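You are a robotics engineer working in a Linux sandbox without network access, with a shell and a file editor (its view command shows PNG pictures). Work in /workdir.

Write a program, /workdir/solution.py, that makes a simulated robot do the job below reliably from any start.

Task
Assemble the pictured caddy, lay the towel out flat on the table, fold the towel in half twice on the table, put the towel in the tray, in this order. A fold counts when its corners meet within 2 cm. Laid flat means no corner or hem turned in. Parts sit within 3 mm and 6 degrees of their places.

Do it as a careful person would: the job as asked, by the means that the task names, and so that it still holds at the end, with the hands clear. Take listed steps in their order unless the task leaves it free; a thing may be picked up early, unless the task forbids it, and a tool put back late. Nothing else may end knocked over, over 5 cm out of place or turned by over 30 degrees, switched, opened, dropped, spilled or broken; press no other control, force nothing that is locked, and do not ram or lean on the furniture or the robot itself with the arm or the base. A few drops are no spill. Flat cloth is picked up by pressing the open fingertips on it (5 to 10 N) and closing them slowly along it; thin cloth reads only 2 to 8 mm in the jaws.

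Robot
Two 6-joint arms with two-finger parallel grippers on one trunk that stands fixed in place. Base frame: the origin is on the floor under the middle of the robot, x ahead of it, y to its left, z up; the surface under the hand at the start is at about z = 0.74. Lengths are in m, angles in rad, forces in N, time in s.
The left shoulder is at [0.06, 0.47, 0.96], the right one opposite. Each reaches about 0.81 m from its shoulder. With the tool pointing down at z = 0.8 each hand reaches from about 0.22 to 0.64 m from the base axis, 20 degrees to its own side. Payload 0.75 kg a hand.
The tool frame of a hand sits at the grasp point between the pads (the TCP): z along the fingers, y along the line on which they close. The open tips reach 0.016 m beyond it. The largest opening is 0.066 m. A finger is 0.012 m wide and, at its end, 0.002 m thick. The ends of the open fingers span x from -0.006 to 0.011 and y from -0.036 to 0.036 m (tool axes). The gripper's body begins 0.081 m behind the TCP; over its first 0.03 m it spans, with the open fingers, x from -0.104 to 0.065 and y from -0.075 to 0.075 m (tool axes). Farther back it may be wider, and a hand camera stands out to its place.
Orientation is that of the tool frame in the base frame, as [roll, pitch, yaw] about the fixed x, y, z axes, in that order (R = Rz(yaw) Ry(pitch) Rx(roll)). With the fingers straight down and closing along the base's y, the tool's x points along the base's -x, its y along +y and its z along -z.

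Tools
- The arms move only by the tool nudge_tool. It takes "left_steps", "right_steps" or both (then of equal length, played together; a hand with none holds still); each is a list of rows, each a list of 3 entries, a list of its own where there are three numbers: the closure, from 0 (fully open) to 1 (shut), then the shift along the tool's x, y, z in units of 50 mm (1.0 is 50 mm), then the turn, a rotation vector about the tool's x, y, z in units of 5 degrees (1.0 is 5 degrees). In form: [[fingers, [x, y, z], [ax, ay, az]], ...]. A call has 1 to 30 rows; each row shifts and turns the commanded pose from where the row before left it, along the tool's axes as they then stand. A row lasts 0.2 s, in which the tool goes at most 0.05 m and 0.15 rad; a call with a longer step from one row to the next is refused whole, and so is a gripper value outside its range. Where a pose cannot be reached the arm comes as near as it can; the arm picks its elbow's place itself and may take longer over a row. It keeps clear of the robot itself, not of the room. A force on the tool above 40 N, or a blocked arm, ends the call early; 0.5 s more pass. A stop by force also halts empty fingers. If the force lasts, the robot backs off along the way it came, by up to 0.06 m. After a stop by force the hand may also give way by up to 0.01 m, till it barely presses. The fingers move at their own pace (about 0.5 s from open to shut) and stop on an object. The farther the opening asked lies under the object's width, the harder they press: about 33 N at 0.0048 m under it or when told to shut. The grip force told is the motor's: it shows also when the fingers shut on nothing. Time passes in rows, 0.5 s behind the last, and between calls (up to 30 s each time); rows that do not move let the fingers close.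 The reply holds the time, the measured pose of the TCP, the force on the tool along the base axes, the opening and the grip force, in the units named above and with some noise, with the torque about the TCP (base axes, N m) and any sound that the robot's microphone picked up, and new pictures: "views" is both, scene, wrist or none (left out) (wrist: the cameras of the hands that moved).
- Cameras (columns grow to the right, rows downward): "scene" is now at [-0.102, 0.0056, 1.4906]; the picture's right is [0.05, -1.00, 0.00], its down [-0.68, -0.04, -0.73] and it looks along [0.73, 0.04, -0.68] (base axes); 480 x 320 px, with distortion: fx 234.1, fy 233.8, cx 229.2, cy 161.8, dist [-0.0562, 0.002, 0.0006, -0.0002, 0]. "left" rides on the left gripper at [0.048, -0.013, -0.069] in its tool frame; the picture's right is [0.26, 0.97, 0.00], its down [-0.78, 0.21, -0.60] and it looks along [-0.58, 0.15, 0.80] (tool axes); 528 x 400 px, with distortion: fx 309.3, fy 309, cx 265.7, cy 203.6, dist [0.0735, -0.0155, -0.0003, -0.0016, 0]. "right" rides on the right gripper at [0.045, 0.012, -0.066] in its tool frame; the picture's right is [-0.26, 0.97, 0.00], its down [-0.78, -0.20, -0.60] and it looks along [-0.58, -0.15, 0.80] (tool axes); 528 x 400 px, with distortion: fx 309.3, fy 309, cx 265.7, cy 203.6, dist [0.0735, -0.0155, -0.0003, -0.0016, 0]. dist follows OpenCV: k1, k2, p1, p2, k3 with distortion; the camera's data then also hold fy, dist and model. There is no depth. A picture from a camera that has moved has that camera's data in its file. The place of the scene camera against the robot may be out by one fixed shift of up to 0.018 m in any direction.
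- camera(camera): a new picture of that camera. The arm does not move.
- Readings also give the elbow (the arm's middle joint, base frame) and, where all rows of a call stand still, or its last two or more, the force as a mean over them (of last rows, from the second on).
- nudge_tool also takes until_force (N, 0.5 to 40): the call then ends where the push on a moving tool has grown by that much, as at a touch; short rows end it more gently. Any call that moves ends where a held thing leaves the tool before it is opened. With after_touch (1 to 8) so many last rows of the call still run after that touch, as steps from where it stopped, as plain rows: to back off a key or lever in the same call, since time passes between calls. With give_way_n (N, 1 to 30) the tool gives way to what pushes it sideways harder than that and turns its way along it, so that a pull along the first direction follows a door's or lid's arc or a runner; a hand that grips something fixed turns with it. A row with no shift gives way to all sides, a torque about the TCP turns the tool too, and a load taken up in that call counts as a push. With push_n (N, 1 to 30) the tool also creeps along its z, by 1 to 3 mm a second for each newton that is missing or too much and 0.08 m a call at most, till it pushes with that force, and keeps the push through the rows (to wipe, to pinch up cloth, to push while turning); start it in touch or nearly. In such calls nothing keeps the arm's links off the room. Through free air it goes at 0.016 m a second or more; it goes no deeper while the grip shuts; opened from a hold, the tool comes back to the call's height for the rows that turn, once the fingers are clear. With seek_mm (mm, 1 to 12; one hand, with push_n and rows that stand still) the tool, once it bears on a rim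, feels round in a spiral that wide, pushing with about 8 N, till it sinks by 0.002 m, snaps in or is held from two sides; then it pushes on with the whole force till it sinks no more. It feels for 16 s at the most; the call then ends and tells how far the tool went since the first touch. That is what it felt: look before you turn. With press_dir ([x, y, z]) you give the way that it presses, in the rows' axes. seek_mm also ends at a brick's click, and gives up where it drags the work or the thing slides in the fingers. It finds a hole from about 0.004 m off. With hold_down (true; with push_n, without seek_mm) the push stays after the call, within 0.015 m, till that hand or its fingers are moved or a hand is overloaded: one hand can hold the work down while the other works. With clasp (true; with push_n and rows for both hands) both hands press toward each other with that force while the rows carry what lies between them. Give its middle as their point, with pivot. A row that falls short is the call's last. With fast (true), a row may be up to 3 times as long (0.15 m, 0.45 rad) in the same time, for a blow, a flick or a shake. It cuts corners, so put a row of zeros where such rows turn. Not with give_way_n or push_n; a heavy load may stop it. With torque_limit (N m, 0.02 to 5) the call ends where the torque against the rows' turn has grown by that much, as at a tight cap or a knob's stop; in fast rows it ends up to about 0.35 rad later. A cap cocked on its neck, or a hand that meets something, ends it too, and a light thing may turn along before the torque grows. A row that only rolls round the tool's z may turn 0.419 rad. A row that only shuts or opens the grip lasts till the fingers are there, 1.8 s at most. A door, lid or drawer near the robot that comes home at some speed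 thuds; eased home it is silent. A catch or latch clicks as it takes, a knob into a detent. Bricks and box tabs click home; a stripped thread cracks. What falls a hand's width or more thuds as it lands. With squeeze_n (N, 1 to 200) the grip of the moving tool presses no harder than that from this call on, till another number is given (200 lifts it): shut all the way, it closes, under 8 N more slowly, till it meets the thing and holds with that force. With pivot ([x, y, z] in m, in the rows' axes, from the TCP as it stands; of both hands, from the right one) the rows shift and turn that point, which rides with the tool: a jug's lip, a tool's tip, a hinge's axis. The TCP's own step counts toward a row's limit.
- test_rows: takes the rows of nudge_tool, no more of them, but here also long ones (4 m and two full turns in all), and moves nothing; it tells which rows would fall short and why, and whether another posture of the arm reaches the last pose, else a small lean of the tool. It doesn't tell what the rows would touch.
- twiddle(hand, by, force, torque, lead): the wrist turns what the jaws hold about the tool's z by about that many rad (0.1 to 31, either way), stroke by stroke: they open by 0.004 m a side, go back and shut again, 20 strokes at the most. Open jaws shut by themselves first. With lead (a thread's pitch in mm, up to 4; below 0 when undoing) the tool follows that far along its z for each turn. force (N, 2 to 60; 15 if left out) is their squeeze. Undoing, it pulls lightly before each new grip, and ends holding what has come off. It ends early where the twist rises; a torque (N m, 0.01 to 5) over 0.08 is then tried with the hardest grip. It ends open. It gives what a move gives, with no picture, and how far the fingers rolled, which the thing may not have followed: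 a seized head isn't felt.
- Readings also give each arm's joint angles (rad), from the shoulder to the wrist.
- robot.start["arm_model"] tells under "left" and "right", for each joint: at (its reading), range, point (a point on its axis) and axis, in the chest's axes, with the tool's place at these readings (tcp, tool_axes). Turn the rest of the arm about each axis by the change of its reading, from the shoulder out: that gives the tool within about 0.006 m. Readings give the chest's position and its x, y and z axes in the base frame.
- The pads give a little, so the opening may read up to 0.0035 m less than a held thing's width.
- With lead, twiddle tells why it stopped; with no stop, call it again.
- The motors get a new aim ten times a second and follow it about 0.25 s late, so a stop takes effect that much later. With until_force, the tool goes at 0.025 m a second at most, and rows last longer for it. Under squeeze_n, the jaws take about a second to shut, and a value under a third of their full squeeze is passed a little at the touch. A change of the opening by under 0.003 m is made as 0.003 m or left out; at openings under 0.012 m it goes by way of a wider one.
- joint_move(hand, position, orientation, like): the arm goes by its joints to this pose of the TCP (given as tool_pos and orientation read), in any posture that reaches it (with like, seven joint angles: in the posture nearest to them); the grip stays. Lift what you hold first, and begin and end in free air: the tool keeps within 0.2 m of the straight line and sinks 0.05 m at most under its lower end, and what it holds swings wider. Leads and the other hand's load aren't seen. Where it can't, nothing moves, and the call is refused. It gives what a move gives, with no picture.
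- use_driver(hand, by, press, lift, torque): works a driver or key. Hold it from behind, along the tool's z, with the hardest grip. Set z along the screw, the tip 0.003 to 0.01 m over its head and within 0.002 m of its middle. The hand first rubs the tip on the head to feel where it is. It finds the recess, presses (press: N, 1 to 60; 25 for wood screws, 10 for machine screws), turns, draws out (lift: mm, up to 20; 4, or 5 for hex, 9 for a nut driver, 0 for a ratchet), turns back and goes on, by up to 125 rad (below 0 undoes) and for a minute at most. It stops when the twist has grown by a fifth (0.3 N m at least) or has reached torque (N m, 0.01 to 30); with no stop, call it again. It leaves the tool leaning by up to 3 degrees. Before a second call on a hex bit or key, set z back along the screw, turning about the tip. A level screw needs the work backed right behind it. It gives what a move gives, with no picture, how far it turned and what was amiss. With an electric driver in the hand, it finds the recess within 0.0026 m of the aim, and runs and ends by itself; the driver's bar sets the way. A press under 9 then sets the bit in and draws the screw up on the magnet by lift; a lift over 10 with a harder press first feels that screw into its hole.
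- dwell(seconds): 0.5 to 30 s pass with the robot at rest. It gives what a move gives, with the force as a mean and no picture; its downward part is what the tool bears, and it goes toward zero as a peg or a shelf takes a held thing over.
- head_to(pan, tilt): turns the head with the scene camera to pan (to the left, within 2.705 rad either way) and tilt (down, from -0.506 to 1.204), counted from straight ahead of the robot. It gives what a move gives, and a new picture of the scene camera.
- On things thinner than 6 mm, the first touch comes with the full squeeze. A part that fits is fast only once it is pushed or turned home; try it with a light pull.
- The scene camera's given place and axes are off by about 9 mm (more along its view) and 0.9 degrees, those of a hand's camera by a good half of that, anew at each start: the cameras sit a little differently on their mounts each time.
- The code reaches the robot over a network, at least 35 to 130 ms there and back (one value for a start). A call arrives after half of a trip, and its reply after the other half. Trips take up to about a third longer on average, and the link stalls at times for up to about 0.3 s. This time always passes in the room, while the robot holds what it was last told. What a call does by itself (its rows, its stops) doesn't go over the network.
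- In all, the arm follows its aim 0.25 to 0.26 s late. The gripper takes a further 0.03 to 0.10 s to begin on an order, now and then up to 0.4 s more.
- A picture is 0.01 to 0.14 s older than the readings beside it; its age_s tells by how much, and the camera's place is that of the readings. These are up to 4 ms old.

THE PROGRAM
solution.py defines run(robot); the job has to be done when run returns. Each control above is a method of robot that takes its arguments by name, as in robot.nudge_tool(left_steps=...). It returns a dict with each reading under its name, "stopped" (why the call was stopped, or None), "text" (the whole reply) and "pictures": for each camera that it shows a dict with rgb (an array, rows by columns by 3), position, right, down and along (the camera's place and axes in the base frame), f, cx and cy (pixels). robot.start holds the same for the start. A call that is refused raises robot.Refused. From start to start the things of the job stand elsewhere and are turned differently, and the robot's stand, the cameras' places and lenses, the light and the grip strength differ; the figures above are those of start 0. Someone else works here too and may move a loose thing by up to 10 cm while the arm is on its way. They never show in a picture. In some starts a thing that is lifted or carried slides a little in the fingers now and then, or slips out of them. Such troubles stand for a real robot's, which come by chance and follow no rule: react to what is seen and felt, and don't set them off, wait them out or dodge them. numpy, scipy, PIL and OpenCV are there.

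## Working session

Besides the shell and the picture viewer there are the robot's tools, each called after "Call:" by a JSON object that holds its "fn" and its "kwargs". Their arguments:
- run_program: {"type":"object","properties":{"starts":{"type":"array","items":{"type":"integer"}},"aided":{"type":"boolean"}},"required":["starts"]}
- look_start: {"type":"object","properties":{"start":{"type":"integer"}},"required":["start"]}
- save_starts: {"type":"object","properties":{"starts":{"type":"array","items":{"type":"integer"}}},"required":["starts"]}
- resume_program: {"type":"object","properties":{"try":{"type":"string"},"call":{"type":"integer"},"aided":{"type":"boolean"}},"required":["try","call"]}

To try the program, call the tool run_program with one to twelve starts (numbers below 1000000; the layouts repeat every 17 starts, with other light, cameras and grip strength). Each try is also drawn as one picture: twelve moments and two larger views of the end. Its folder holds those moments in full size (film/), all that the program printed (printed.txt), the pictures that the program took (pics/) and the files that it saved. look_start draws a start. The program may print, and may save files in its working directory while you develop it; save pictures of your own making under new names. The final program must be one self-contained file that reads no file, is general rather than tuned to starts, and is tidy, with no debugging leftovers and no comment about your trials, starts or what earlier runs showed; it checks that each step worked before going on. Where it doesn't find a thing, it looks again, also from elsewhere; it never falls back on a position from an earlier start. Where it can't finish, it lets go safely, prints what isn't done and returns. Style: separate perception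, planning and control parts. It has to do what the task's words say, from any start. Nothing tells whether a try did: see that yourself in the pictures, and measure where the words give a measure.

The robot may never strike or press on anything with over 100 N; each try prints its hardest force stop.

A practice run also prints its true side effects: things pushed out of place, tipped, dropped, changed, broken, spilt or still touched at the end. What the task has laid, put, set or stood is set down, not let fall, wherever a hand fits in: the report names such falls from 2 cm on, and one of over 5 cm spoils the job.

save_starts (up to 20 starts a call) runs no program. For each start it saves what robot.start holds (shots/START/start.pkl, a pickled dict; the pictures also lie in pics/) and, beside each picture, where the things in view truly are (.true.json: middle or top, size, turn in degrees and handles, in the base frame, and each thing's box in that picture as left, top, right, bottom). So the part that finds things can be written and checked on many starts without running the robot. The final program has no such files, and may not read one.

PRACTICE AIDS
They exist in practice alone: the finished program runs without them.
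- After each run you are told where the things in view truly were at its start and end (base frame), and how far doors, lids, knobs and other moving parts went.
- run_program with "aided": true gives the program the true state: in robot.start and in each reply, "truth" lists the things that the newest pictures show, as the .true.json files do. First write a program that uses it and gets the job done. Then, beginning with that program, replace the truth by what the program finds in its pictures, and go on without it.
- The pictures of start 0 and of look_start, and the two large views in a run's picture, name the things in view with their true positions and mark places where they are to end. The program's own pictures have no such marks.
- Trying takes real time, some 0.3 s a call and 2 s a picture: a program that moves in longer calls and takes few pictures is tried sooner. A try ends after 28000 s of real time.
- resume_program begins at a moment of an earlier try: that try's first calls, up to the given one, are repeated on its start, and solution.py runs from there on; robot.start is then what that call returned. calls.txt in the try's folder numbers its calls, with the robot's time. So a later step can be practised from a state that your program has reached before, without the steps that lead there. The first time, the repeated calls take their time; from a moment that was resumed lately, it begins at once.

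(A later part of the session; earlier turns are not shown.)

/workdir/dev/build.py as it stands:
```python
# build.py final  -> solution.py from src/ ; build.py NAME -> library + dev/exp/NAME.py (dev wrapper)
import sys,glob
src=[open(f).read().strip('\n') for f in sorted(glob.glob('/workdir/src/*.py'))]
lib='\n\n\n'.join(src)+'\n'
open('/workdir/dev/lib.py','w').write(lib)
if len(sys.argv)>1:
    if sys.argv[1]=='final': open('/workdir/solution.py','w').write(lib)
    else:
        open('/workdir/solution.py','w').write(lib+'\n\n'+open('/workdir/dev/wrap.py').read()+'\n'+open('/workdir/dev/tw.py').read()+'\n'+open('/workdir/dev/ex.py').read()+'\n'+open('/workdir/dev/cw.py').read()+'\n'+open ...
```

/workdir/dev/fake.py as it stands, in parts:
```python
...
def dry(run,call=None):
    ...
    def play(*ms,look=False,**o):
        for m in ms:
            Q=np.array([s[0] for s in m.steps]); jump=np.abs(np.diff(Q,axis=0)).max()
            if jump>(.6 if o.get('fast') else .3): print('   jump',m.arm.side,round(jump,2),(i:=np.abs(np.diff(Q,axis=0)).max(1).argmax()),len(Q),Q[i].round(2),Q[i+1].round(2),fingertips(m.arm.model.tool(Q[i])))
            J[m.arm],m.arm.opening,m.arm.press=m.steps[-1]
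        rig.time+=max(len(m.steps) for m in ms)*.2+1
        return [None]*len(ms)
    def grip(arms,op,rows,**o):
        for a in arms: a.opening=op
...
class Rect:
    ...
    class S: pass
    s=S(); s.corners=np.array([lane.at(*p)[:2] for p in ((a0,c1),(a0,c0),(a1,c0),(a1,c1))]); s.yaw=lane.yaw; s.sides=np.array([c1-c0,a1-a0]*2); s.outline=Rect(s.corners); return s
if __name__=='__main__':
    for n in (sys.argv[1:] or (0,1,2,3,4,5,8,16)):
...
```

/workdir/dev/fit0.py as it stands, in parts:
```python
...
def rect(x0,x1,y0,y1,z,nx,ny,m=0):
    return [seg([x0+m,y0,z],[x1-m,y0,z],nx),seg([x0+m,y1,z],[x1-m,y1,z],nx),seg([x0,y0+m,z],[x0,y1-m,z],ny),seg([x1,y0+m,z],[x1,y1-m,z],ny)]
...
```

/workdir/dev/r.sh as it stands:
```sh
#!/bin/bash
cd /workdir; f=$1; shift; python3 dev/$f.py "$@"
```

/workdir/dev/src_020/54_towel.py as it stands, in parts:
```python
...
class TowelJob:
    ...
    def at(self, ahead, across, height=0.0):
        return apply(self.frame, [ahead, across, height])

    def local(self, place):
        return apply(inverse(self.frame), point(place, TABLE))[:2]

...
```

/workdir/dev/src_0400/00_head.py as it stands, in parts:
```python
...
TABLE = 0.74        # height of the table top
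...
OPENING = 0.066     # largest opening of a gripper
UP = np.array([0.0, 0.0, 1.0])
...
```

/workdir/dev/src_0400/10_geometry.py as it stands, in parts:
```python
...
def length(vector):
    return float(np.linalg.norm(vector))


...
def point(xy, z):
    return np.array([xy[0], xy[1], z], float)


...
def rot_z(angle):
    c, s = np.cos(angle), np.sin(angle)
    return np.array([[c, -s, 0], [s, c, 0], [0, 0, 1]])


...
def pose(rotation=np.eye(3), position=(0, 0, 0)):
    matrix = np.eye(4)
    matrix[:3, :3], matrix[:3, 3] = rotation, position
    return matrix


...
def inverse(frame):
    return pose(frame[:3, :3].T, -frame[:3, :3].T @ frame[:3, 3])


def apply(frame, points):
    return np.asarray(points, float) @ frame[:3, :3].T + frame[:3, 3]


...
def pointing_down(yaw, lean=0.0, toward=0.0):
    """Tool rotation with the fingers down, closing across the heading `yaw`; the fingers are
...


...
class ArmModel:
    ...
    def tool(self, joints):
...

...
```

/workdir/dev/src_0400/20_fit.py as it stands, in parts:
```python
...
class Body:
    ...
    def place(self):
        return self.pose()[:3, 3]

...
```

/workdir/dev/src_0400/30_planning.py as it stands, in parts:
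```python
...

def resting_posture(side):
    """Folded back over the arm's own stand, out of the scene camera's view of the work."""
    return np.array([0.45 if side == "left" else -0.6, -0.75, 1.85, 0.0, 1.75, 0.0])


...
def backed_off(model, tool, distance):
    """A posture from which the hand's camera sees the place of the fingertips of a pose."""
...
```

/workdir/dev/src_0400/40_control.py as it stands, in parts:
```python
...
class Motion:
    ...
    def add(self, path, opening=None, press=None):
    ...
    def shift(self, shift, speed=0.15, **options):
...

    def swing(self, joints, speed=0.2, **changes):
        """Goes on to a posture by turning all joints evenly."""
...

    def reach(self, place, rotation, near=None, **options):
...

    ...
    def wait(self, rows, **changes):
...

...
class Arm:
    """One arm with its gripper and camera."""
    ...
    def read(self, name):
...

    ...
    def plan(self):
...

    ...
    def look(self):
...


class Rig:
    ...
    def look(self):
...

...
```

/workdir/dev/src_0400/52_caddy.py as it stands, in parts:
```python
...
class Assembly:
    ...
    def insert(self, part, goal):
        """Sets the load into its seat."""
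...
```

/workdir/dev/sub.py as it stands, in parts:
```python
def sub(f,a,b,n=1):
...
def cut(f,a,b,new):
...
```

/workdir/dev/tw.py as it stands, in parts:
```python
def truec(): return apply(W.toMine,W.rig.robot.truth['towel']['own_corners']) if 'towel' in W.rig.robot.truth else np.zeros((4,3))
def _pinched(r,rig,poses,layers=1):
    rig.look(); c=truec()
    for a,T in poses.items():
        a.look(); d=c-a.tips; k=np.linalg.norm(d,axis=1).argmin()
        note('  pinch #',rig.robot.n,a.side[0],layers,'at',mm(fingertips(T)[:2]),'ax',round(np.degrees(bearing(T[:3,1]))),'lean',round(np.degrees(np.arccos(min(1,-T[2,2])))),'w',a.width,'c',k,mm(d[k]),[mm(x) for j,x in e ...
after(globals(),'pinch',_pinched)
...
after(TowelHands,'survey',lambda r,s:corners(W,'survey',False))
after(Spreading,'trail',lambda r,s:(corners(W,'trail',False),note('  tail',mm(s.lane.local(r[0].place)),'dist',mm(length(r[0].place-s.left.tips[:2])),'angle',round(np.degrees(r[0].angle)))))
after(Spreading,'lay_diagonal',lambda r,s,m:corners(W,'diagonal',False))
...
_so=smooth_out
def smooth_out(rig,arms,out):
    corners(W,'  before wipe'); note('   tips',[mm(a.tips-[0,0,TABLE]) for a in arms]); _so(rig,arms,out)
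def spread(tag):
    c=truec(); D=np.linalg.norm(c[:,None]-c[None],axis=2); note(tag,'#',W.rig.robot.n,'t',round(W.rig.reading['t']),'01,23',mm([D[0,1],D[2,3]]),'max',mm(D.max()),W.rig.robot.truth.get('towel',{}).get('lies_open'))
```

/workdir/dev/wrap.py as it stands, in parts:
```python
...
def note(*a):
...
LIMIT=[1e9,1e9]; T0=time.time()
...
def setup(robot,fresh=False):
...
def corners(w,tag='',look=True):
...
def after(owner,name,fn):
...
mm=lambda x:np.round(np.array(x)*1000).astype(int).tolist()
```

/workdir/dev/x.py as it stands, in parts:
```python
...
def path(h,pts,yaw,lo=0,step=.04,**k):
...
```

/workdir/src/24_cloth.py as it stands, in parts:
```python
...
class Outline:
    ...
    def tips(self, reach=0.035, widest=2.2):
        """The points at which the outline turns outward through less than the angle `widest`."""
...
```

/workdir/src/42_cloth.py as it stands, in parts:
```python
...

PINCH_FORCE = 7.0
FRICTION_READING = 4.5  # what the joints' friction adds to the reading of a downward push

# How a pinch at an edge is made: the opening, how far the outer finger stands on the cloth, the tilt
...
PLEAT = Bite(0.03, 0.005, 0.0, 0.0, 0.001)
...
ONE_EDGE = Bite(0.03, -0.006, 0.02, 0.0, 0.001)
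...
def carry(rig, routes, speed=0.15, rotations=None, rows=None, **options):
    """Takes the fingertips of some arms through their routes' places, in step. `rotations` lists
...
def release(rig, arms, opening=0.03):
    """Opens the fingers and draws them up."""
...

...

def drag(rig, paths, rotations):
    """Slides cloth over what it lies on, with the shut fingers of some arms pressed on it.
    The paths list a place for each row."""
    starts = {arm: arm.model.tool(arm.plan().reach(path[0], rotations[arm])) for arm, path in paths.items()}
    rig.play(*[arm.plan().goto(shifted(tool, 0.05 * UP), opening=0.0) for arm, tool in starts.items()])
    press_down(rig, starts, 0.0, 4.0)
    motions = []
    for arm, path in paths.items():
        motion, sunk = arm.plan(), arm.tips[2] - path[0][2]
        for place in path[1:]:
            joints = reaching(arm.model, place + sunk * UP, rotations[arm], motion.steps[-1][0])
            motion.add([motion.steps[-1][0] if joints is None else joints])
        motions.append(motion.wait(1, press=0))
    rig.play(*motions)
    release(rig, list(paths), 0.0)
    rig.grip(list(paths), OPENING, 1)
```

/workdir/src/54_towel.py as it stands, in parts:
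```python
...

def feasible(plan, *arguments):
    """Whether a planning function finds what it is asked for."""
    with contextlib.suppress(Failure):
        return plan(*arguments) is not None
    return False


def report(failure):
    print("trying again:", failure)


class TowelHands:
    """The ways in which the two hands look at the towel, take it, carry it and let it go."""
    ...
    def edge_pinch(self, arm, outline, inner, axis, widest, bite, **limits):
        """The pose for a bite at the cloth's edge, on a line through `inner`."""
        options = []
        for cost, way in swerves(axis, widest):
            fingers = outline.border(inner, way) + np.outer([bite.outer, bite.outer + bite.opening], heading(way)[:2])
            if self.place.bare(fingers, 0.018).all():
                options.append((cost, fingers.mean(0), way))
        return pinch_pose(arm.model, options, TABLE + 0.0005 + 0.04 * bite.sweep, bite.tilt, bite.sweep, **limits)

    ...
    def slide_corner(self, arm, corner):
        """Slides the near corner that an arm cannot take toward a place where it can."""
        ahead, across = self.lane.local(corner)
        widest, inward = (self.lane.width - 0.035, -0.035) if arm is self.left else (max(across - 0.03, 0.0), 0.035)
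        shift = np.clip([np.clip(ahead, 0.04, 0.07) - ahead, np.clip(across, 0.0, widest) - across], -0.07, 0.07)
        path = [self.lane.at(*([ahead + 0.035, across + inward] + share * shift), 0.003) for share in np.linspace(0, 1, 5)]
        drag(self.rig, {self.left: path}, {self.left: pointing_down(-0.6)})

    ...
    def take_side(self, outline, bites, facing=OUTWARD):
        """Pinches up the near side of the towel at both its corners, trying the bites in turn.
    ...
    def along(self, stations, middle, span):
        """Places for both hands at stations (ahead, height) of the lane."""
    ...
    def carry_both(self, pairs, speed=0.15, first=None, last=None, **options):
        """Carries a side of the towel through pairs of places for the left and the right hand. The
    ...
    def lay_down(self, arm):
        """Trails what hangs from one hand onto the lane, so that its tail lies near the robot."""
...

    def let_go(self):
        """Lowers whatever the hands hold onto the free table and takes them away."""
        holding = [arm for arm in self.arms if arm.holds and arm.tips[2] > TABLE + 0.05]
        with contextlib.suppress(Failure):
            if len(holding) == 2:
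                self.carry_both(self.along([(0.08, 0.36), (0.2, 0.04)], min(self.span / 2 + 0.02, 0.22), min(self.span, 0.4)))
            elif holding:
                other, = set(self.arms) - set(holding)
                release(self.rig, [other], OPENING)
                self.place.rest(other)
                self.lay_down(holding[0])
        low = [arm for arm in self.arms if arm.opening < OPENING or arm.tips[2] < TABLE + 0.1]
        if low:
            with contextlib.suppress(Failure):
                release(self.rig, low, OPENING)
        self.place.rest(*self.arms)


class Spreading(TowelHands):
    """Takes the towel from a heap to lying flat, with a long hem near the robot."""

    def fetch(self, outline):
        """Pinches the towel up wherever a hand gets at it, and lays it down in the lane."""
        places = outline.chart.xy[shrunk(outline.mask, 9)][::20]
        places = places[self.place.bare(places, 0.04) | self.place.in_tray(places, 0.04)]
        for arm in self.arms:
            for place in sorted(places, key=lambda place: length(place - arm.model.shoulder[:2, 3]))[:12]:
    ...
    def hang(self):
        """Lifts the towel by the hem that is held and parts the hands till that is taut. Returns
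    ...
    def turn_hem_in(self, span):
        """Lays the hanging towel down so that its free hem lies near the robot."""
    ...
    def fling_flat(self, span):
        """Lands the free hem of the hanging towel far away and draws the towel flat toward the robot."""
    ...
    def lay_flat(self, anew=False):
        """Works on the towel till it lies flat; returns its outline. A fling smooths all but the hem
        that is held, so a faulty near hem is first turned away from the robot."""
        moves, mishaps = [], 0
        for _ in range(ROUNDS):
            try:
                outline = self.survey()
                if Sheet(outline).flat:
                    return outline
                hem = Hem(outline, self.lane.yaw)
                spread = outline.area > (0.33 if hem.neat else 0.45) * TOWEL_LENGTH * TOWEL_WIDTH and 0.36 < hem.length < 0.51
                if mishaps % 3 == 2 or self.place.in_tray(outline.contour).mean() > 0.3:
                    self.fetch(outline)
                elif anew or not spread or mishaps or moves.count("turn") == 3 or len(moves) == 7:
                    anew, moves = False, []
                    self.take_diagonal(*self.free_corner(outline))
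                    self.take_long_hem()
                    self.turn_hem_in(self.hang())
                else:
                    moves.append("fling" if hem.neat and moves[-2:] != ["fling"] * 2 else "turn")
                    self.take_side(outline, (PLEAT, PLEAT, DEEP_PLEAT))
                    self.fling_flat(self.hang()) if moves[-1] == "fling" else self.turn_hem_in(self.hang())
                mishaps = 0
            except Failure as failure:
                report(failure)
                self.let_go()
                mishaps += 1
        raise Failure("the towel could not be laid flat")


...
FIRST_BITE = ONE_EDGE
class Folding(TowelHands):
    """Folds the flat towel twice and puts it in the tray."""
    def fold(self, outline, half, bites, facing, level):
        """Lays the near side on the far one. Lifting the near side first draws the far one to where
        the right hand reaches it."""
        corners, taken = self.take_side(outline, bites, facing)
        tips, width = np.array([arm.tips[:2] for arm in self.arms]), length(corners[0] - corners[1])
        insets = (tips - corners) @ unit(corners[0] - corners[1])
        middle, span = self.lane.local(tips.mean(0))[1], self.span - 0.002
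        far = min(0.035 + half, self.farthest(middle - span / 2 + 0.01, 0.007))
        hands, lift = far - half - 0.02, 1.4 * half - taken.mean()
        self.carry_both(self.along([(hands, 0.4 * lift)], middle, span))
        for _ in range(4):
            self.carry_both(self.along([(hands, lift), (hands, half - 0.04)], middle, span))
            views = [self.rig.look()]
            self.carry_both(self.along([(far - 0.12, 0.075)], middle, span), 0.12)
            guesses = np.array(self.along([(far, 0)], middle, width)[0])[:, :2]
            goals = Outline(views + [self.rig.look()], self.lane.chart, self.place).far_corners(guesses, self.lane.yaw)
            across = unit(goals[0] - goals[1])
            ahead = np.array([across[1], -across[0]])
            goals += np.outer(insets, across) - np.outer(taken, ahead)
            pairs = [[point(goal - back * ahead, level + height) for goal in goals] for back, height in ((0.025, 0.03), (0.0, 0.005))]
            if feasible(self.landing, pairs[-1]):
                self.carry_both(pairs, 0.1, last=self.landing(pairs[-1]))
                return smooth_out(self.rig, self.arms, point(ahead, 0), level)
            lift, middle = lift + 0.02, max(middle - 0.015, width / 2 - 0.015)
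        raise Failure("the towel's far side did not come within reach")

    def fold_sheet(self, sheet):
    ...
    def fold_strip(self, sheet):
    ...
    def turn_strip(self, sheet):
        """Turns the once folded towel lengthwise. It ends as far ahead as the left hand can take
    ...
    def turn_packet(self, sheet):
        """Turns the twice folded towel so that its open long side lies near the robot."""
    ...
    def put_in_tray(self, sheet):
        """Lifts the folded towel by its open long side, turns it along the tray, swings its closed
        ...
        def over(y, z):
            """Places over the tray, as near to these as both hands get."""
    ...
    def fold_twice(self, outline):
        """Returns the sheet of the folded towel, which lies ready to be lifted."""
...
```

```bash
cd /workdir; cat > /tmp/e3.py <<'E'
import sys; sys.path.insert(0,'/workdir/dev')
from sub import *
f='src/54_towel.py'
cut(f,'    def let_go(self):','class Spreading','''    def withdraw(self, arms):
        """Opens some hands where they are and takes them away."""
        for arm in arms:
            with contextlib.suppress(Failure):
                release(self.rig, [arm], OPENING)
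        with contextlib.suppress(Failure):
            self.place.rest(*arms)

    def let_go(self):
        """Lowers whatever the hands hold onto the free table and takes them away."""
        aloft = [arm for arm in self.arms if arm.holds and arm.tips[2] > TABLE + 0.05]
        self.withdraw([arm for arm in self.arms if arm not in aloft and (arm.opening < OPENING or arm.tips[2] < TABLE + 0.1)])
        with contextlib.suppress(Failure):
            if len(aloft) == 2:
                self.carry_both(self.along([(0.08, 0.36), (0.2, 0.04)], min(self.span / 2 + 0.02, 0.22), min(self.span, 0.4)))
            elif aloft:
                self.lay_down(aloft[0])
        self.withdraw([arm for arm in aloft if arm.opening < OPENING])


''')
sub(f,'TABLE + 0.0005 + 0.04 * bite.sweep, bite.tilt','TABLE + 0.0007, bite.tilt')
sub(f,'np.clip(ahead, 0.04, 0.07) - ahead','np.clip(ahead, 0.045, 0.07) - ahead')
sub(f,'if mishaps % 3 == 2 or','if mishaps % 4 == 3 or')
sub(f,'elif anew or not spread or mishaps or moves','elif anew or not spread or mishaps > 1 or moves')
f='dev/tw.py'
sub(f,'def _pinched(r,rig,poses,layers=1):','def _pinched(r,rig,poses,bite):')
sub(f,"a.side[0],layers,'at'","a.side[0],mm(bite[:2]),'at'")
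sub(f,"after(Spreading,'trail',lambda r,s:(corners(W,'trail',False),note(","after(Spreading,'trail',lambda r,s:(corners(W,'trail',False),r and note(")
sub(f,"def smooth_out(rig,arms,out):","def smooth_out(rig,arms,out,level):")
sub(f,"_so(rig,arms,out)","_so(rig,arms,out,level)")
open(f,'a').write('''after(TowelHands,'slide_corner',lambda r,s,a,c:note('MOVE slide',a.side,mm(s.lane.local(c))))
after(Spreading,'fetch',lambda r,s,o:note('MOVE fetch'))
after(Spreading,'hang',lambda r,s:note('  hang',mm([r,s.span]),s.left.read('ft_force').round().tolist()))
after(Outline,'far_corners',lambda r,s,g,y:([a.look() for a in (W.rig.left,W.rig.right)],note('  far #',W.rig.robot.n,mm(r),'guess',mm(g),'true',mm(truec()[:,:2]))))
after(Workplace,'follow_tray',lambda r,s,v:(s.tray is not getattr(s,'old',s.tray) and note('TRAY MOVED',s.tray.place,s.old.place),setattr(s,'old',s.tray)))
after(Folding,'advance',lambda r,s,sh,step,size:spread('DONE '+step.__name__))
def pairs():
    c=truec(); return {f'{i}{j}':mm([length(c[i,:2]-c[j,:2]),length(c[i]-c[j])]) for i in range(4) for j in range(i) if length(c[i]-c[j])<.12}
''')
sub(f,"""'01,23',mm([D[0,1],D[2,3]]),'max',mm(D.max()),""","""pairs(),""")
E
python3 /tmp/e3.py; cat > dev/exp/w8.py <<'E'
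@guarded
def run(robot):
    global SWING_IN,FIRST_BITE
    LIMIT[1]=2700
    rig,w=setup(robot); S=Spreading(w); F=Folding(w); L,R=F.arms
    SWING_IN=w.number in (12,14,16,18,22,25,27); FIRST_BITE=PLEAT if w.number in (12,13,16,20,22,27) else ONE_EDGE; note('variant',SWING_IN,FIRST_BITE)
    for attempt in range(3):
        o=S.lay_flat(attempt>0); spread('FLAT')
        try:
            sheet=F.fold_twice(o)
            over(F,L,sheet.corners.mean(0),[-.03,0,.26])
            F.put_in_tray(sheet); w.rest(L,R); corners(w,'tray'); spread('TRAY'); note('  local',mm(apply(inverse(w.tray.pose()),truec())))
            over(F,R,w.tray.place,[-.06,-.03,.32]); over(F,R,w.tray.place,[0,-.2,.2]); w.rest(L,R); return
        except Failure as f: report(f); F.let_go(); spread('LOST')
E
cat > /tmp/e4.py <<'E'
import sys; sys.path.insert(0,'/workdir/dev')
from sub import *
f='dev/fake.py'
s=open(f).read(); s=s[:s.index("if __name__")]+'''def rect(lane,a0,c0,deep,wide,yaw=0):
    s=sheet(lane,0,deep,0,wide); o=lane.at(a0,c0)[:2]; s.corners=o+(s.corners-lane.at(0,0)[:2])@rot_z(yaw)[:2,:2].T; s.yaw+=yaw; s.outline=Rect(s.corners); return s
if __name__=='__main__':
    for n in (sys.argv[1:] or (0,1,2,3,4,5,8,16)):
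        rig,w=dry(sorted(glob.glob(f'/workdir/runs/0[2-4]?_start{n}'))[-1].split('/')[-1]); S=Spreading(w); F=Folding(w); L,R=rig.left,rig.right; lane=S.lane; print('==',n)
        cur=[None]; Arm.width=property(lambda s:max(.0045,s.opening))
        def closely(s,poses):
            rig.play(*[a.plan().swing(backed_off(a.model,T,.12),.25,opening=OPENING) for a,T in poses.items()]); return [cur[0]]*len(poses)
        TowelHands.look_closely=closely; lib.Outline=lambda *a:type('O',(),{'far_corners':lambda s,g,y:g+[0,.02]})(); TowelHands.outline=TowelHands.survey=lambda s:cur[0]
        lib.Hem=lambda o,y:type('H',(),{'corners':o.c[:2].copy()})
        def step(name,f):
            t=rig.time
            try: f(); print('  ',name,'ok',round(rig.time-t),[(lane.local(a.tips).round(3).tolist(),round(np.degrees(np.arccos(min(1,-a.tool[2,2]))))) for a in (L,R)])
            except Failure as e: print('  ',name,'FAIL',e)
        def rest():
            w.rest(L,R); L.opening=R.opening=OPENING
        s=sheet(lane,.06,.3,0,.468); cur[0]=s.outline
        step('side',lambda:S.take_side(s.outline,[PLEAT])); step('fling',lambda:S.fling_flat(S.hang())); rest()
        S.take_side(s.outline,[PLEAT]); step('hem',lambda:S.turn_hem_in(S.hang())); rest()
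        step('slide',lambda:S.slide_corner(L,lane.at(.004,.49))); rest(); step('slideR',lambda:S.slide_corner(R,lane.at(.004,0))); rest()
        for a in (L,R): rig.play(a.plan().swing(a.plan().reach(point(w.tray.place,TABLE+.03)+[0,.07,0],pointing_down(0)),opening=0)); step('laydown',lambda:S.lay_down(a)); rest()
        s=sheet(lane,.045,.375,0,.468); cur[0]=s.outline; step('fold1',lambda:F.fold_sheet(s)); rest()
        s=sheet(lane,.035,.2,0,.468); step('turn',lambda:F.turn_strip(s))
        c=lane.local(R.tips)[1]-.047
        rest(); s=rect(lane,.05,c,.468,.165,.15); cur[0]=s.outline; step('fold2',lambda:F.fold_strip(s))
        far=lane.local(R.tips)[0]; s=sheet(lane,far-.234,far,c,c+.165); rest(); step('packet',lambda:F.turn_packet(s)); rest()
        s=sheet(lane,.04,.21,.03,.265); cur[0]=s.outline; step('tray',lambda:F.put_in_tray(s)); print('     in tray',[apply(inverse(w.tray.pose()),a.tips).round(3) for a in (L,R)]); rest()
'''
open(f,'w').write(s)
E
python3 /tmp/e4.py; python3 dev/build.py w8; time dev/r.sh fake 18 20 22 15 17 | cut -c1-150 | grep -v "jump .* 0\.[3-4]"
```

```text
== 18
   side ok 10 [([0.081, 0.451], 0), ([0.08, 0.017], 11)]
   fling ok 16 [([0.045, 0.45], 0), ([0.045, 0.018], 11)]
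   hem ok 15 [([0.26, 0.45], 0), ([0.26, 0.018], 40)]
   slide ok 9 [([0.08, 0.432], 0), ([-0.095, -0.594], 15)]
   slideR ok 10 [([0.08, 0.035], 0), ([-0.095, -0.594], 15)]
   laydown ok 12 [([0.36, 0.26], 14), ([-0.095, -0.594], 15)]
   laydown ok 11 [([-0.089, 0.524], 19), ([0.08, 0.09], 26)]
   fold1 ok 23 [([0.201, 0.471], 0), ([0.201, 0.037], 43)]
   turn ok 15 [([0.42, 0.097], 53), ([0.045, 0.047], 11)]
   fold2 FAIL the right arm cannot reach [0.54 0.09 0.74]
   packet ok 16 [([0.195, 0.216], 0), ([0.075, 0.1], 29)]
   tray ok 30 [([0.124, -0.118], 29), ([0.308, -0.076], 31)]
     in tray [array([-0.106,  0.085,  0.064]), array([0.082, 0.085, 0.064])]
== 20
   side ok 10 [([0.08, 0.451], 0), ([0.081, 0.017], 23)]
   fling ok 16 [([0.045, 0.45], 0), ([0.045, 0.018], 23)]
   hem ok 15 [([0.26, 0.45], 0), ([0.26, 0.018], 47)]
   slide ok 9 [([0.08, 0.418], 0), ([-0.052, -0.669], 19)]
   slideR ok 10 [([0.08, 0.035], 0), ([-0.052, -0.669], 19)]
   laydown ok 12 [([0.36, 0.26], 0), ([-0.052, -0.669], 19)]
   laydown ok 12 [([-0.04, 0.451], 17), ([0.08, 0.09], 38)]
   fold1 FAIL the right arm cannot reach [0.44 0.14 0.74]
   turn ok 16 [([0.47, 0.097], 38), ([0.095, 0.047], 28)]
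   fold2 FAIL the right arm cannot reach [0.46 0.15 0.74]
   packet ok 16 [([0.195, 0.216], 0), ([0.075, 0.1], 40)]
   tray ok 30 [([0.146, -0.072], 4), ([0.327, -0.126], 28)]
     in tray [array([-0.106,  0.085,  0.064]), array([0.082, 0.085, 0.064])]
== 22
   side ok 10 [([0.081, 0.451], 0), ([0.08, 0.017], 0)]
   fling ok 16 [([0.045, 0.45], 0), ([0.045, 0.018], 0)]
   hem ok 15 [([0.26, 0.45], 0), ([0.26, 0.018], 22)]
   slide ok 10 [([0.08, 0.435], 0), ([-0.1, -0.499], 18)]
   slideR ok 11 [([0.08, 0.035], 3), ([-0.1, -0.499], 18)]Traceback (most recent call last):
  File "/workdir/dev/fake.py", line 51, in <module>
    for a in (L,R): rig.play(a.plan().swing(a.plan().reach(point(w.tray.place,TABLE+.03)+[0,.07,0],pointing_down(0)),opening=0)); step('laydown',lambda:S.lay_down(a)); rest()
                                            ~~~~~~~~~~~~~~^^^^^^^^^^^^^^^^^^^^^^^^^^^^^^^^^^^^^^^^^^^^^^^^^^^^^^^^^^
  File "/workdir/dev/lib.py", line 1552, in reach
    raise Failure(f"the {self.arm.side} arm cannot reach {place.round(2)}")
lib.Failure: the left arm cannot reach [ 0.54 -0.18  0.77]

real	1m5.204s
user	1m3.538s
sys	0m0.630s
```

```bash
cd /workdir; cat > /tmp/e5.py <<'E'
import sys; sys.path.insert(0,'/workdir/dev')
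from sub import *
f='src/42_cloth.py'
cut(f,'def smooth_out','def drag','''def wiping(arm, way, level):
    """A motion that wipes by some way just above a level, pats that and leaves it."""
    start, rotation = point(arm.tips, level + 0.005), arm.tool[:3, :3]
    motion = arm.plan().carry(start, 1, rotation).carry(start + way, 3, rotation).carry(point(start + way, level), 1, rotation)
    return motion.wait(1, press=4).wait(1).wait(1, press=0).carry(start + way + 0.05 * UP, 2, rotation)


def smooth_out(rig, arms, outward, level):
    """Lets go of an edge so that the fingers lay down what has stood up between them."""
    rig.grip(arms, 0.014, 1)
    ways = {arm: next((way for way in (WIPE, 0.018, 0.01) if feasible(wiping, arm, way * outward, level)), 0.0) for arm in arms}
    with contextlib.suppress(Stopped):
        rig.play(*[wiping(arm, way * outward, level) for arm, way in ways.items()])


''')
sub(f,'PINCH_FORCE = 7.0\n','PINCH_FORCE = 7.0\nWIPE = 0.025            # how far the fingers wipe over an edge that they let go of\n')
f='src/54_towel.py'
cut(f,'def feasible','def report','')
sub('src/30_planning.py','def resting_posture','''def feasible(plan, *arguments):
    """Whether a planning function finds what it is asked for."""
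    with contextlib.suppress(Failure):
        return plan(*arguments) is not None
    return False


def resting_posture''')
sub(f,'''            if feasible(self.landing, pairs[-1]):
''','''            wiped = goals[1] + (WIPE - 0.005) * ahead
            if feasible(self.landing, pairs[-1]) and feasible(self.right.plan().reach, point(wiped, level), self.right.tool[:3, :3]):
''')
sub('dev/fake.py','+[0,.07,0]','+[-.08,.07,0]')
E
python3 /tmp/e5.py; python3 dev/build.py w8; (dev/r.sh fake 20 22 > /tmp/a.txt 2>&1 &  dev/r.sh fake 18 15 > /tmp/b.txt 2>&1; wait); cat /tmp/a.txt /tmp/b.txt | cut -c1-150 | grep -v "jump .* 0\.[3-4]" | grep -v "side\|slide\|fling\|hem"
```

```text
== 20
   laydown ok 12 [([0.36, 0.26], 0), ([-0.052, -0.669], 19)]
   laydown ok 11 [([-0.04, 0.451], 17), ([0.08, 0.09], 38)]
   fold1 ok 27 [([0.201, 0.456], 0), ([0.176, 0.022], 43)]
   turn ok 16 [([0.47, 0.097], 38), ([0.095, 0.047], 28)]
   fold2 FAIL the right arm cannot reach [0.44 0.13 0.74]
   packet ok 16 [([0.195, 0.216], 0), ([0.075, 0.1], 40)]
   tray ok 30 [([0.146, -0.072], 4), ([0.327, -0.126], 28)]
     in tray [array([-0.106,  0.085,  0.064]), array([0.082, 0.085, 0.064])]
== 22
Traceback (most recent call last):
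  File "/workdir/dev/fake.py", line 51, in <module>
    for a in (L,R): rig.play(a.plan().swing(a.plan().reach(point(w.tray.place,TABLE+.03)+[-.08,.07,0],pointing_down(0)),opening=0)); step('laydown',la
                                            ~~~~~~~~~~~~~~^^^^^^^^^^^^^^^^^^^^^^^^^^^^^^^^^^^^^^^^^^^^^^^^^^^^^^^^^^^^^
  File "/workdir/dev/lib.py", line 1559, in reach
lib.Failure: the left arm cannot reach [ 0.46 -0.18  0.77]
== 18
   laydown ok 12 [([0.36, 0.26], 14), ([-0.095, -0.594], 15)]
   laydown ok 11 [([-0.089, 0.524], 19), ([0.08, 0.09], 26)]
   fold1 ok 23 [([0.201, 0.471], 0), ([0.201, 0.037], 43)]
   turn ok 15 [([0.42, 0.097], 53), ([0.045, 0.047], 11)]
   fold2 FAIL the right arm cannot reach [0.52 0.07 0.74]
   packet ok 16 [([0.195, 0.216], 0), ([0.075, 0.1], 29)]
   tray ok 30 [([0.124, -0.118], 29), ([0.308, -0.076], 31)]
     in tray [array([-0.106,  0.085,  0.064]), array([0.082, 0.085, 0.064])]
== 15
Traceback (most recent call last):
  File "/workdir/dev/fake.py", line 51, in <module>
    for a in (L,R): rig.play(a.plan().swing(a.plan().reach(point(w.tray.place,TABLE+.03)+[-.08,.07,0],pointing_down(0)),opening=0)); step('laydown',la
                                            ~~~~~~~~~~~~~~^^^^^^^^^^^^^^^^^^^^^^^^^^^^^^^^^^^^^^^^^^^^^^^^^^^^^^^^^^^^^
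  File "/workdir/dev/lib.py", line 1559, in reach
lib.Failure: the left arm cannot reach [ 0.42 -0.23  0.77]
```

```bash
cd /workdir; cat > /tmp/e6.py <<'E'
import sys; sys.path.insert(0,'/workdir/dev')
from sub import *
f='src/42_cloth.py'
sub(f,'''.carry(start + way, 3, rotation).carry(point(start + way, level), 1, rotation)
    return motion.wait(1, press=4).wait(1).wait(1, press=0).carry(start + way + 0.05 * UP, 2, rotation)''','''.carry(start + way, 3, rotation).shift(-0.004 * UP, rows=1)
    return motion.wait(1, press=4).wait(1).wait(1, press=0).carry(start + way / 2 + 0.05 * UP, 2, rotation)''')
f='src/54_towel.py'
sub(f,'''            wiped = goals[1] + (WIPE - 0.005) * ahead
            if feasible(self.landing, pairs[-1]) and feasible(self.right.plan().reach, point(wiped, level), self.right.tool[:3, :3]):
''','''            if feasible(self.landing, pairs[-1]) and feasible(self.landing, np.add(pairs[-1], point(0.6 * WIPE * ahead, 0))):
''')
sub('dev/fake.py','for a in (L,R): rig.play(a.plan().swing(a.plan().reach(point(w.tray','for a in (R,): rig.play(a.plan().swing(a.plan().reach(point(w.tray')
sub('dev/fake.py',"        step('side',","        if 0: step('side',")
sub('dev/fake.py',"        S.take_side(s.outline,[PLEAT]); step('hem'","        if 0: S.take_side(s.outline,[PLEAT]); step('hem'")
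sub('dev/fake.py',"        def step(name,f):","""        if not hasattr(lib,'_so'):
            lib._so=lib.smooth_out
            def so(rig,arms,o,l): print('      wipe',[next((way for way in (WIPE, 0.018, 0.01,0) if feasible(wiping, arm, way * o, l)), None) for arm in arms]); lib._so(rig,arms,o,l)
            lib.smooth_out=so
        def step(name,f):""")
E
python3 /tmp/e6.py; python3 dev/build.py w8; (dev/r.sh fake 20 22 > /tmp/a.txt 2>&1 &  dev/r.sh fake 18 15 > /tmp/b.txt 2>&1; wait); cat /tmp/a.txt /tmp/b.txt | cut -c1-150 | grep -v "jump .* 0\.[3-4]" | grep -v "side\|slide\|fling\|hem\|laydown"
```

```text
== 20
      wipe [0.025, 0.018]
   fold1 ok 22 [([0.189, 0.471], 0), ([0.185, 0.037], 46)]
   turn ok 16 [([0.47, 0.097], 38), ([0.095, 0.047], 28)]
      wipe [0.025, 0.025]
   fold2 ok 34 [([0.207, 0.156], 0), ([0.207, 0.036], 47)]
   packet ok 16 [([0.195, 0.216], 0), ([0.075, 0.1], 40)]
      wipe [0.025, 0.025]
   tray ok 30 [([0.143, -0.084], 4), ([0.324, -0.138], 25)]
     in tray [array([-0.106,  0.072,  0.064]), array([0.082, 0.072, 0.064])]
== 22
      wipe [0.025, 0.025]
   fold1 ok 22 [([0.189, 0.471], 0), ([0.189, 0.037], 14)]
   turn ok 15 [([0.425, 0.207], 48), ([0.05, 0.157], 14)]
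      wipe [0.025, 0.025]
   fold2 ok 34 [([0.242, 0.268], 0), ([0.242, 0.146], 49)]
   packet ok 15 [([0.195, 0.216], 0), ([0.075, 0.1], 29)]
      wipe [0.025, 0.025]
   tray ok 29 [([0.159, -0.063], 43), ([0.345, -0.096], 22)]
     in tray [array([-0.106,  0.108,  0.064]), array([0.082, 0.108, 0.064])]
== 18
      wipe [0.025, 0.018]
   fold1 ok 23 [([0.188, 0.471], 0), ([0.185, 0.037], 40)]
   turn ok 15 [([0.42, 0.097], 53), ([0.045, 0.047], 11)]
      wipe [0.025, 0.025]
   fold2 ok 27 [([0.236, 0.175], 0), ([0.236, 0.052], 47)]
   packet ok 16 [([0.195, 0.216], 0), ([0.075, 0.1], 29)]
      wipe [0.025, 0.025]
   tray ok 30 [([0.127, -0.13], 29), ([0.311, -0.088], 29)]
     in tray [array([-0.106,  0.073,  0.064]), array([0.082, 0.073, 0.064])]
== 15
      wipe [0.025, 0.025]
   fold1 ok 22 [([0.189, 0.471], 0), ([0.189, 0.037], 0)]
   turn ok 15 [([0.47, 0.257], 45), ([0.095, 0.207], 14)]
      wipe [0.025, 0.025]
   fold2 ok 27 [([0.256, 0.33], 0), ([0.256, 0.21], 47)]
   packet ok 16 [([0.195, 0.216], 0), ([0.075, 0.1], 29)]
   tray FAIL the tray is out of reach
     in tray [array([-0.162,  0.41 ,  0.195]), array([-0.137,  0.226,  0.195])]
```

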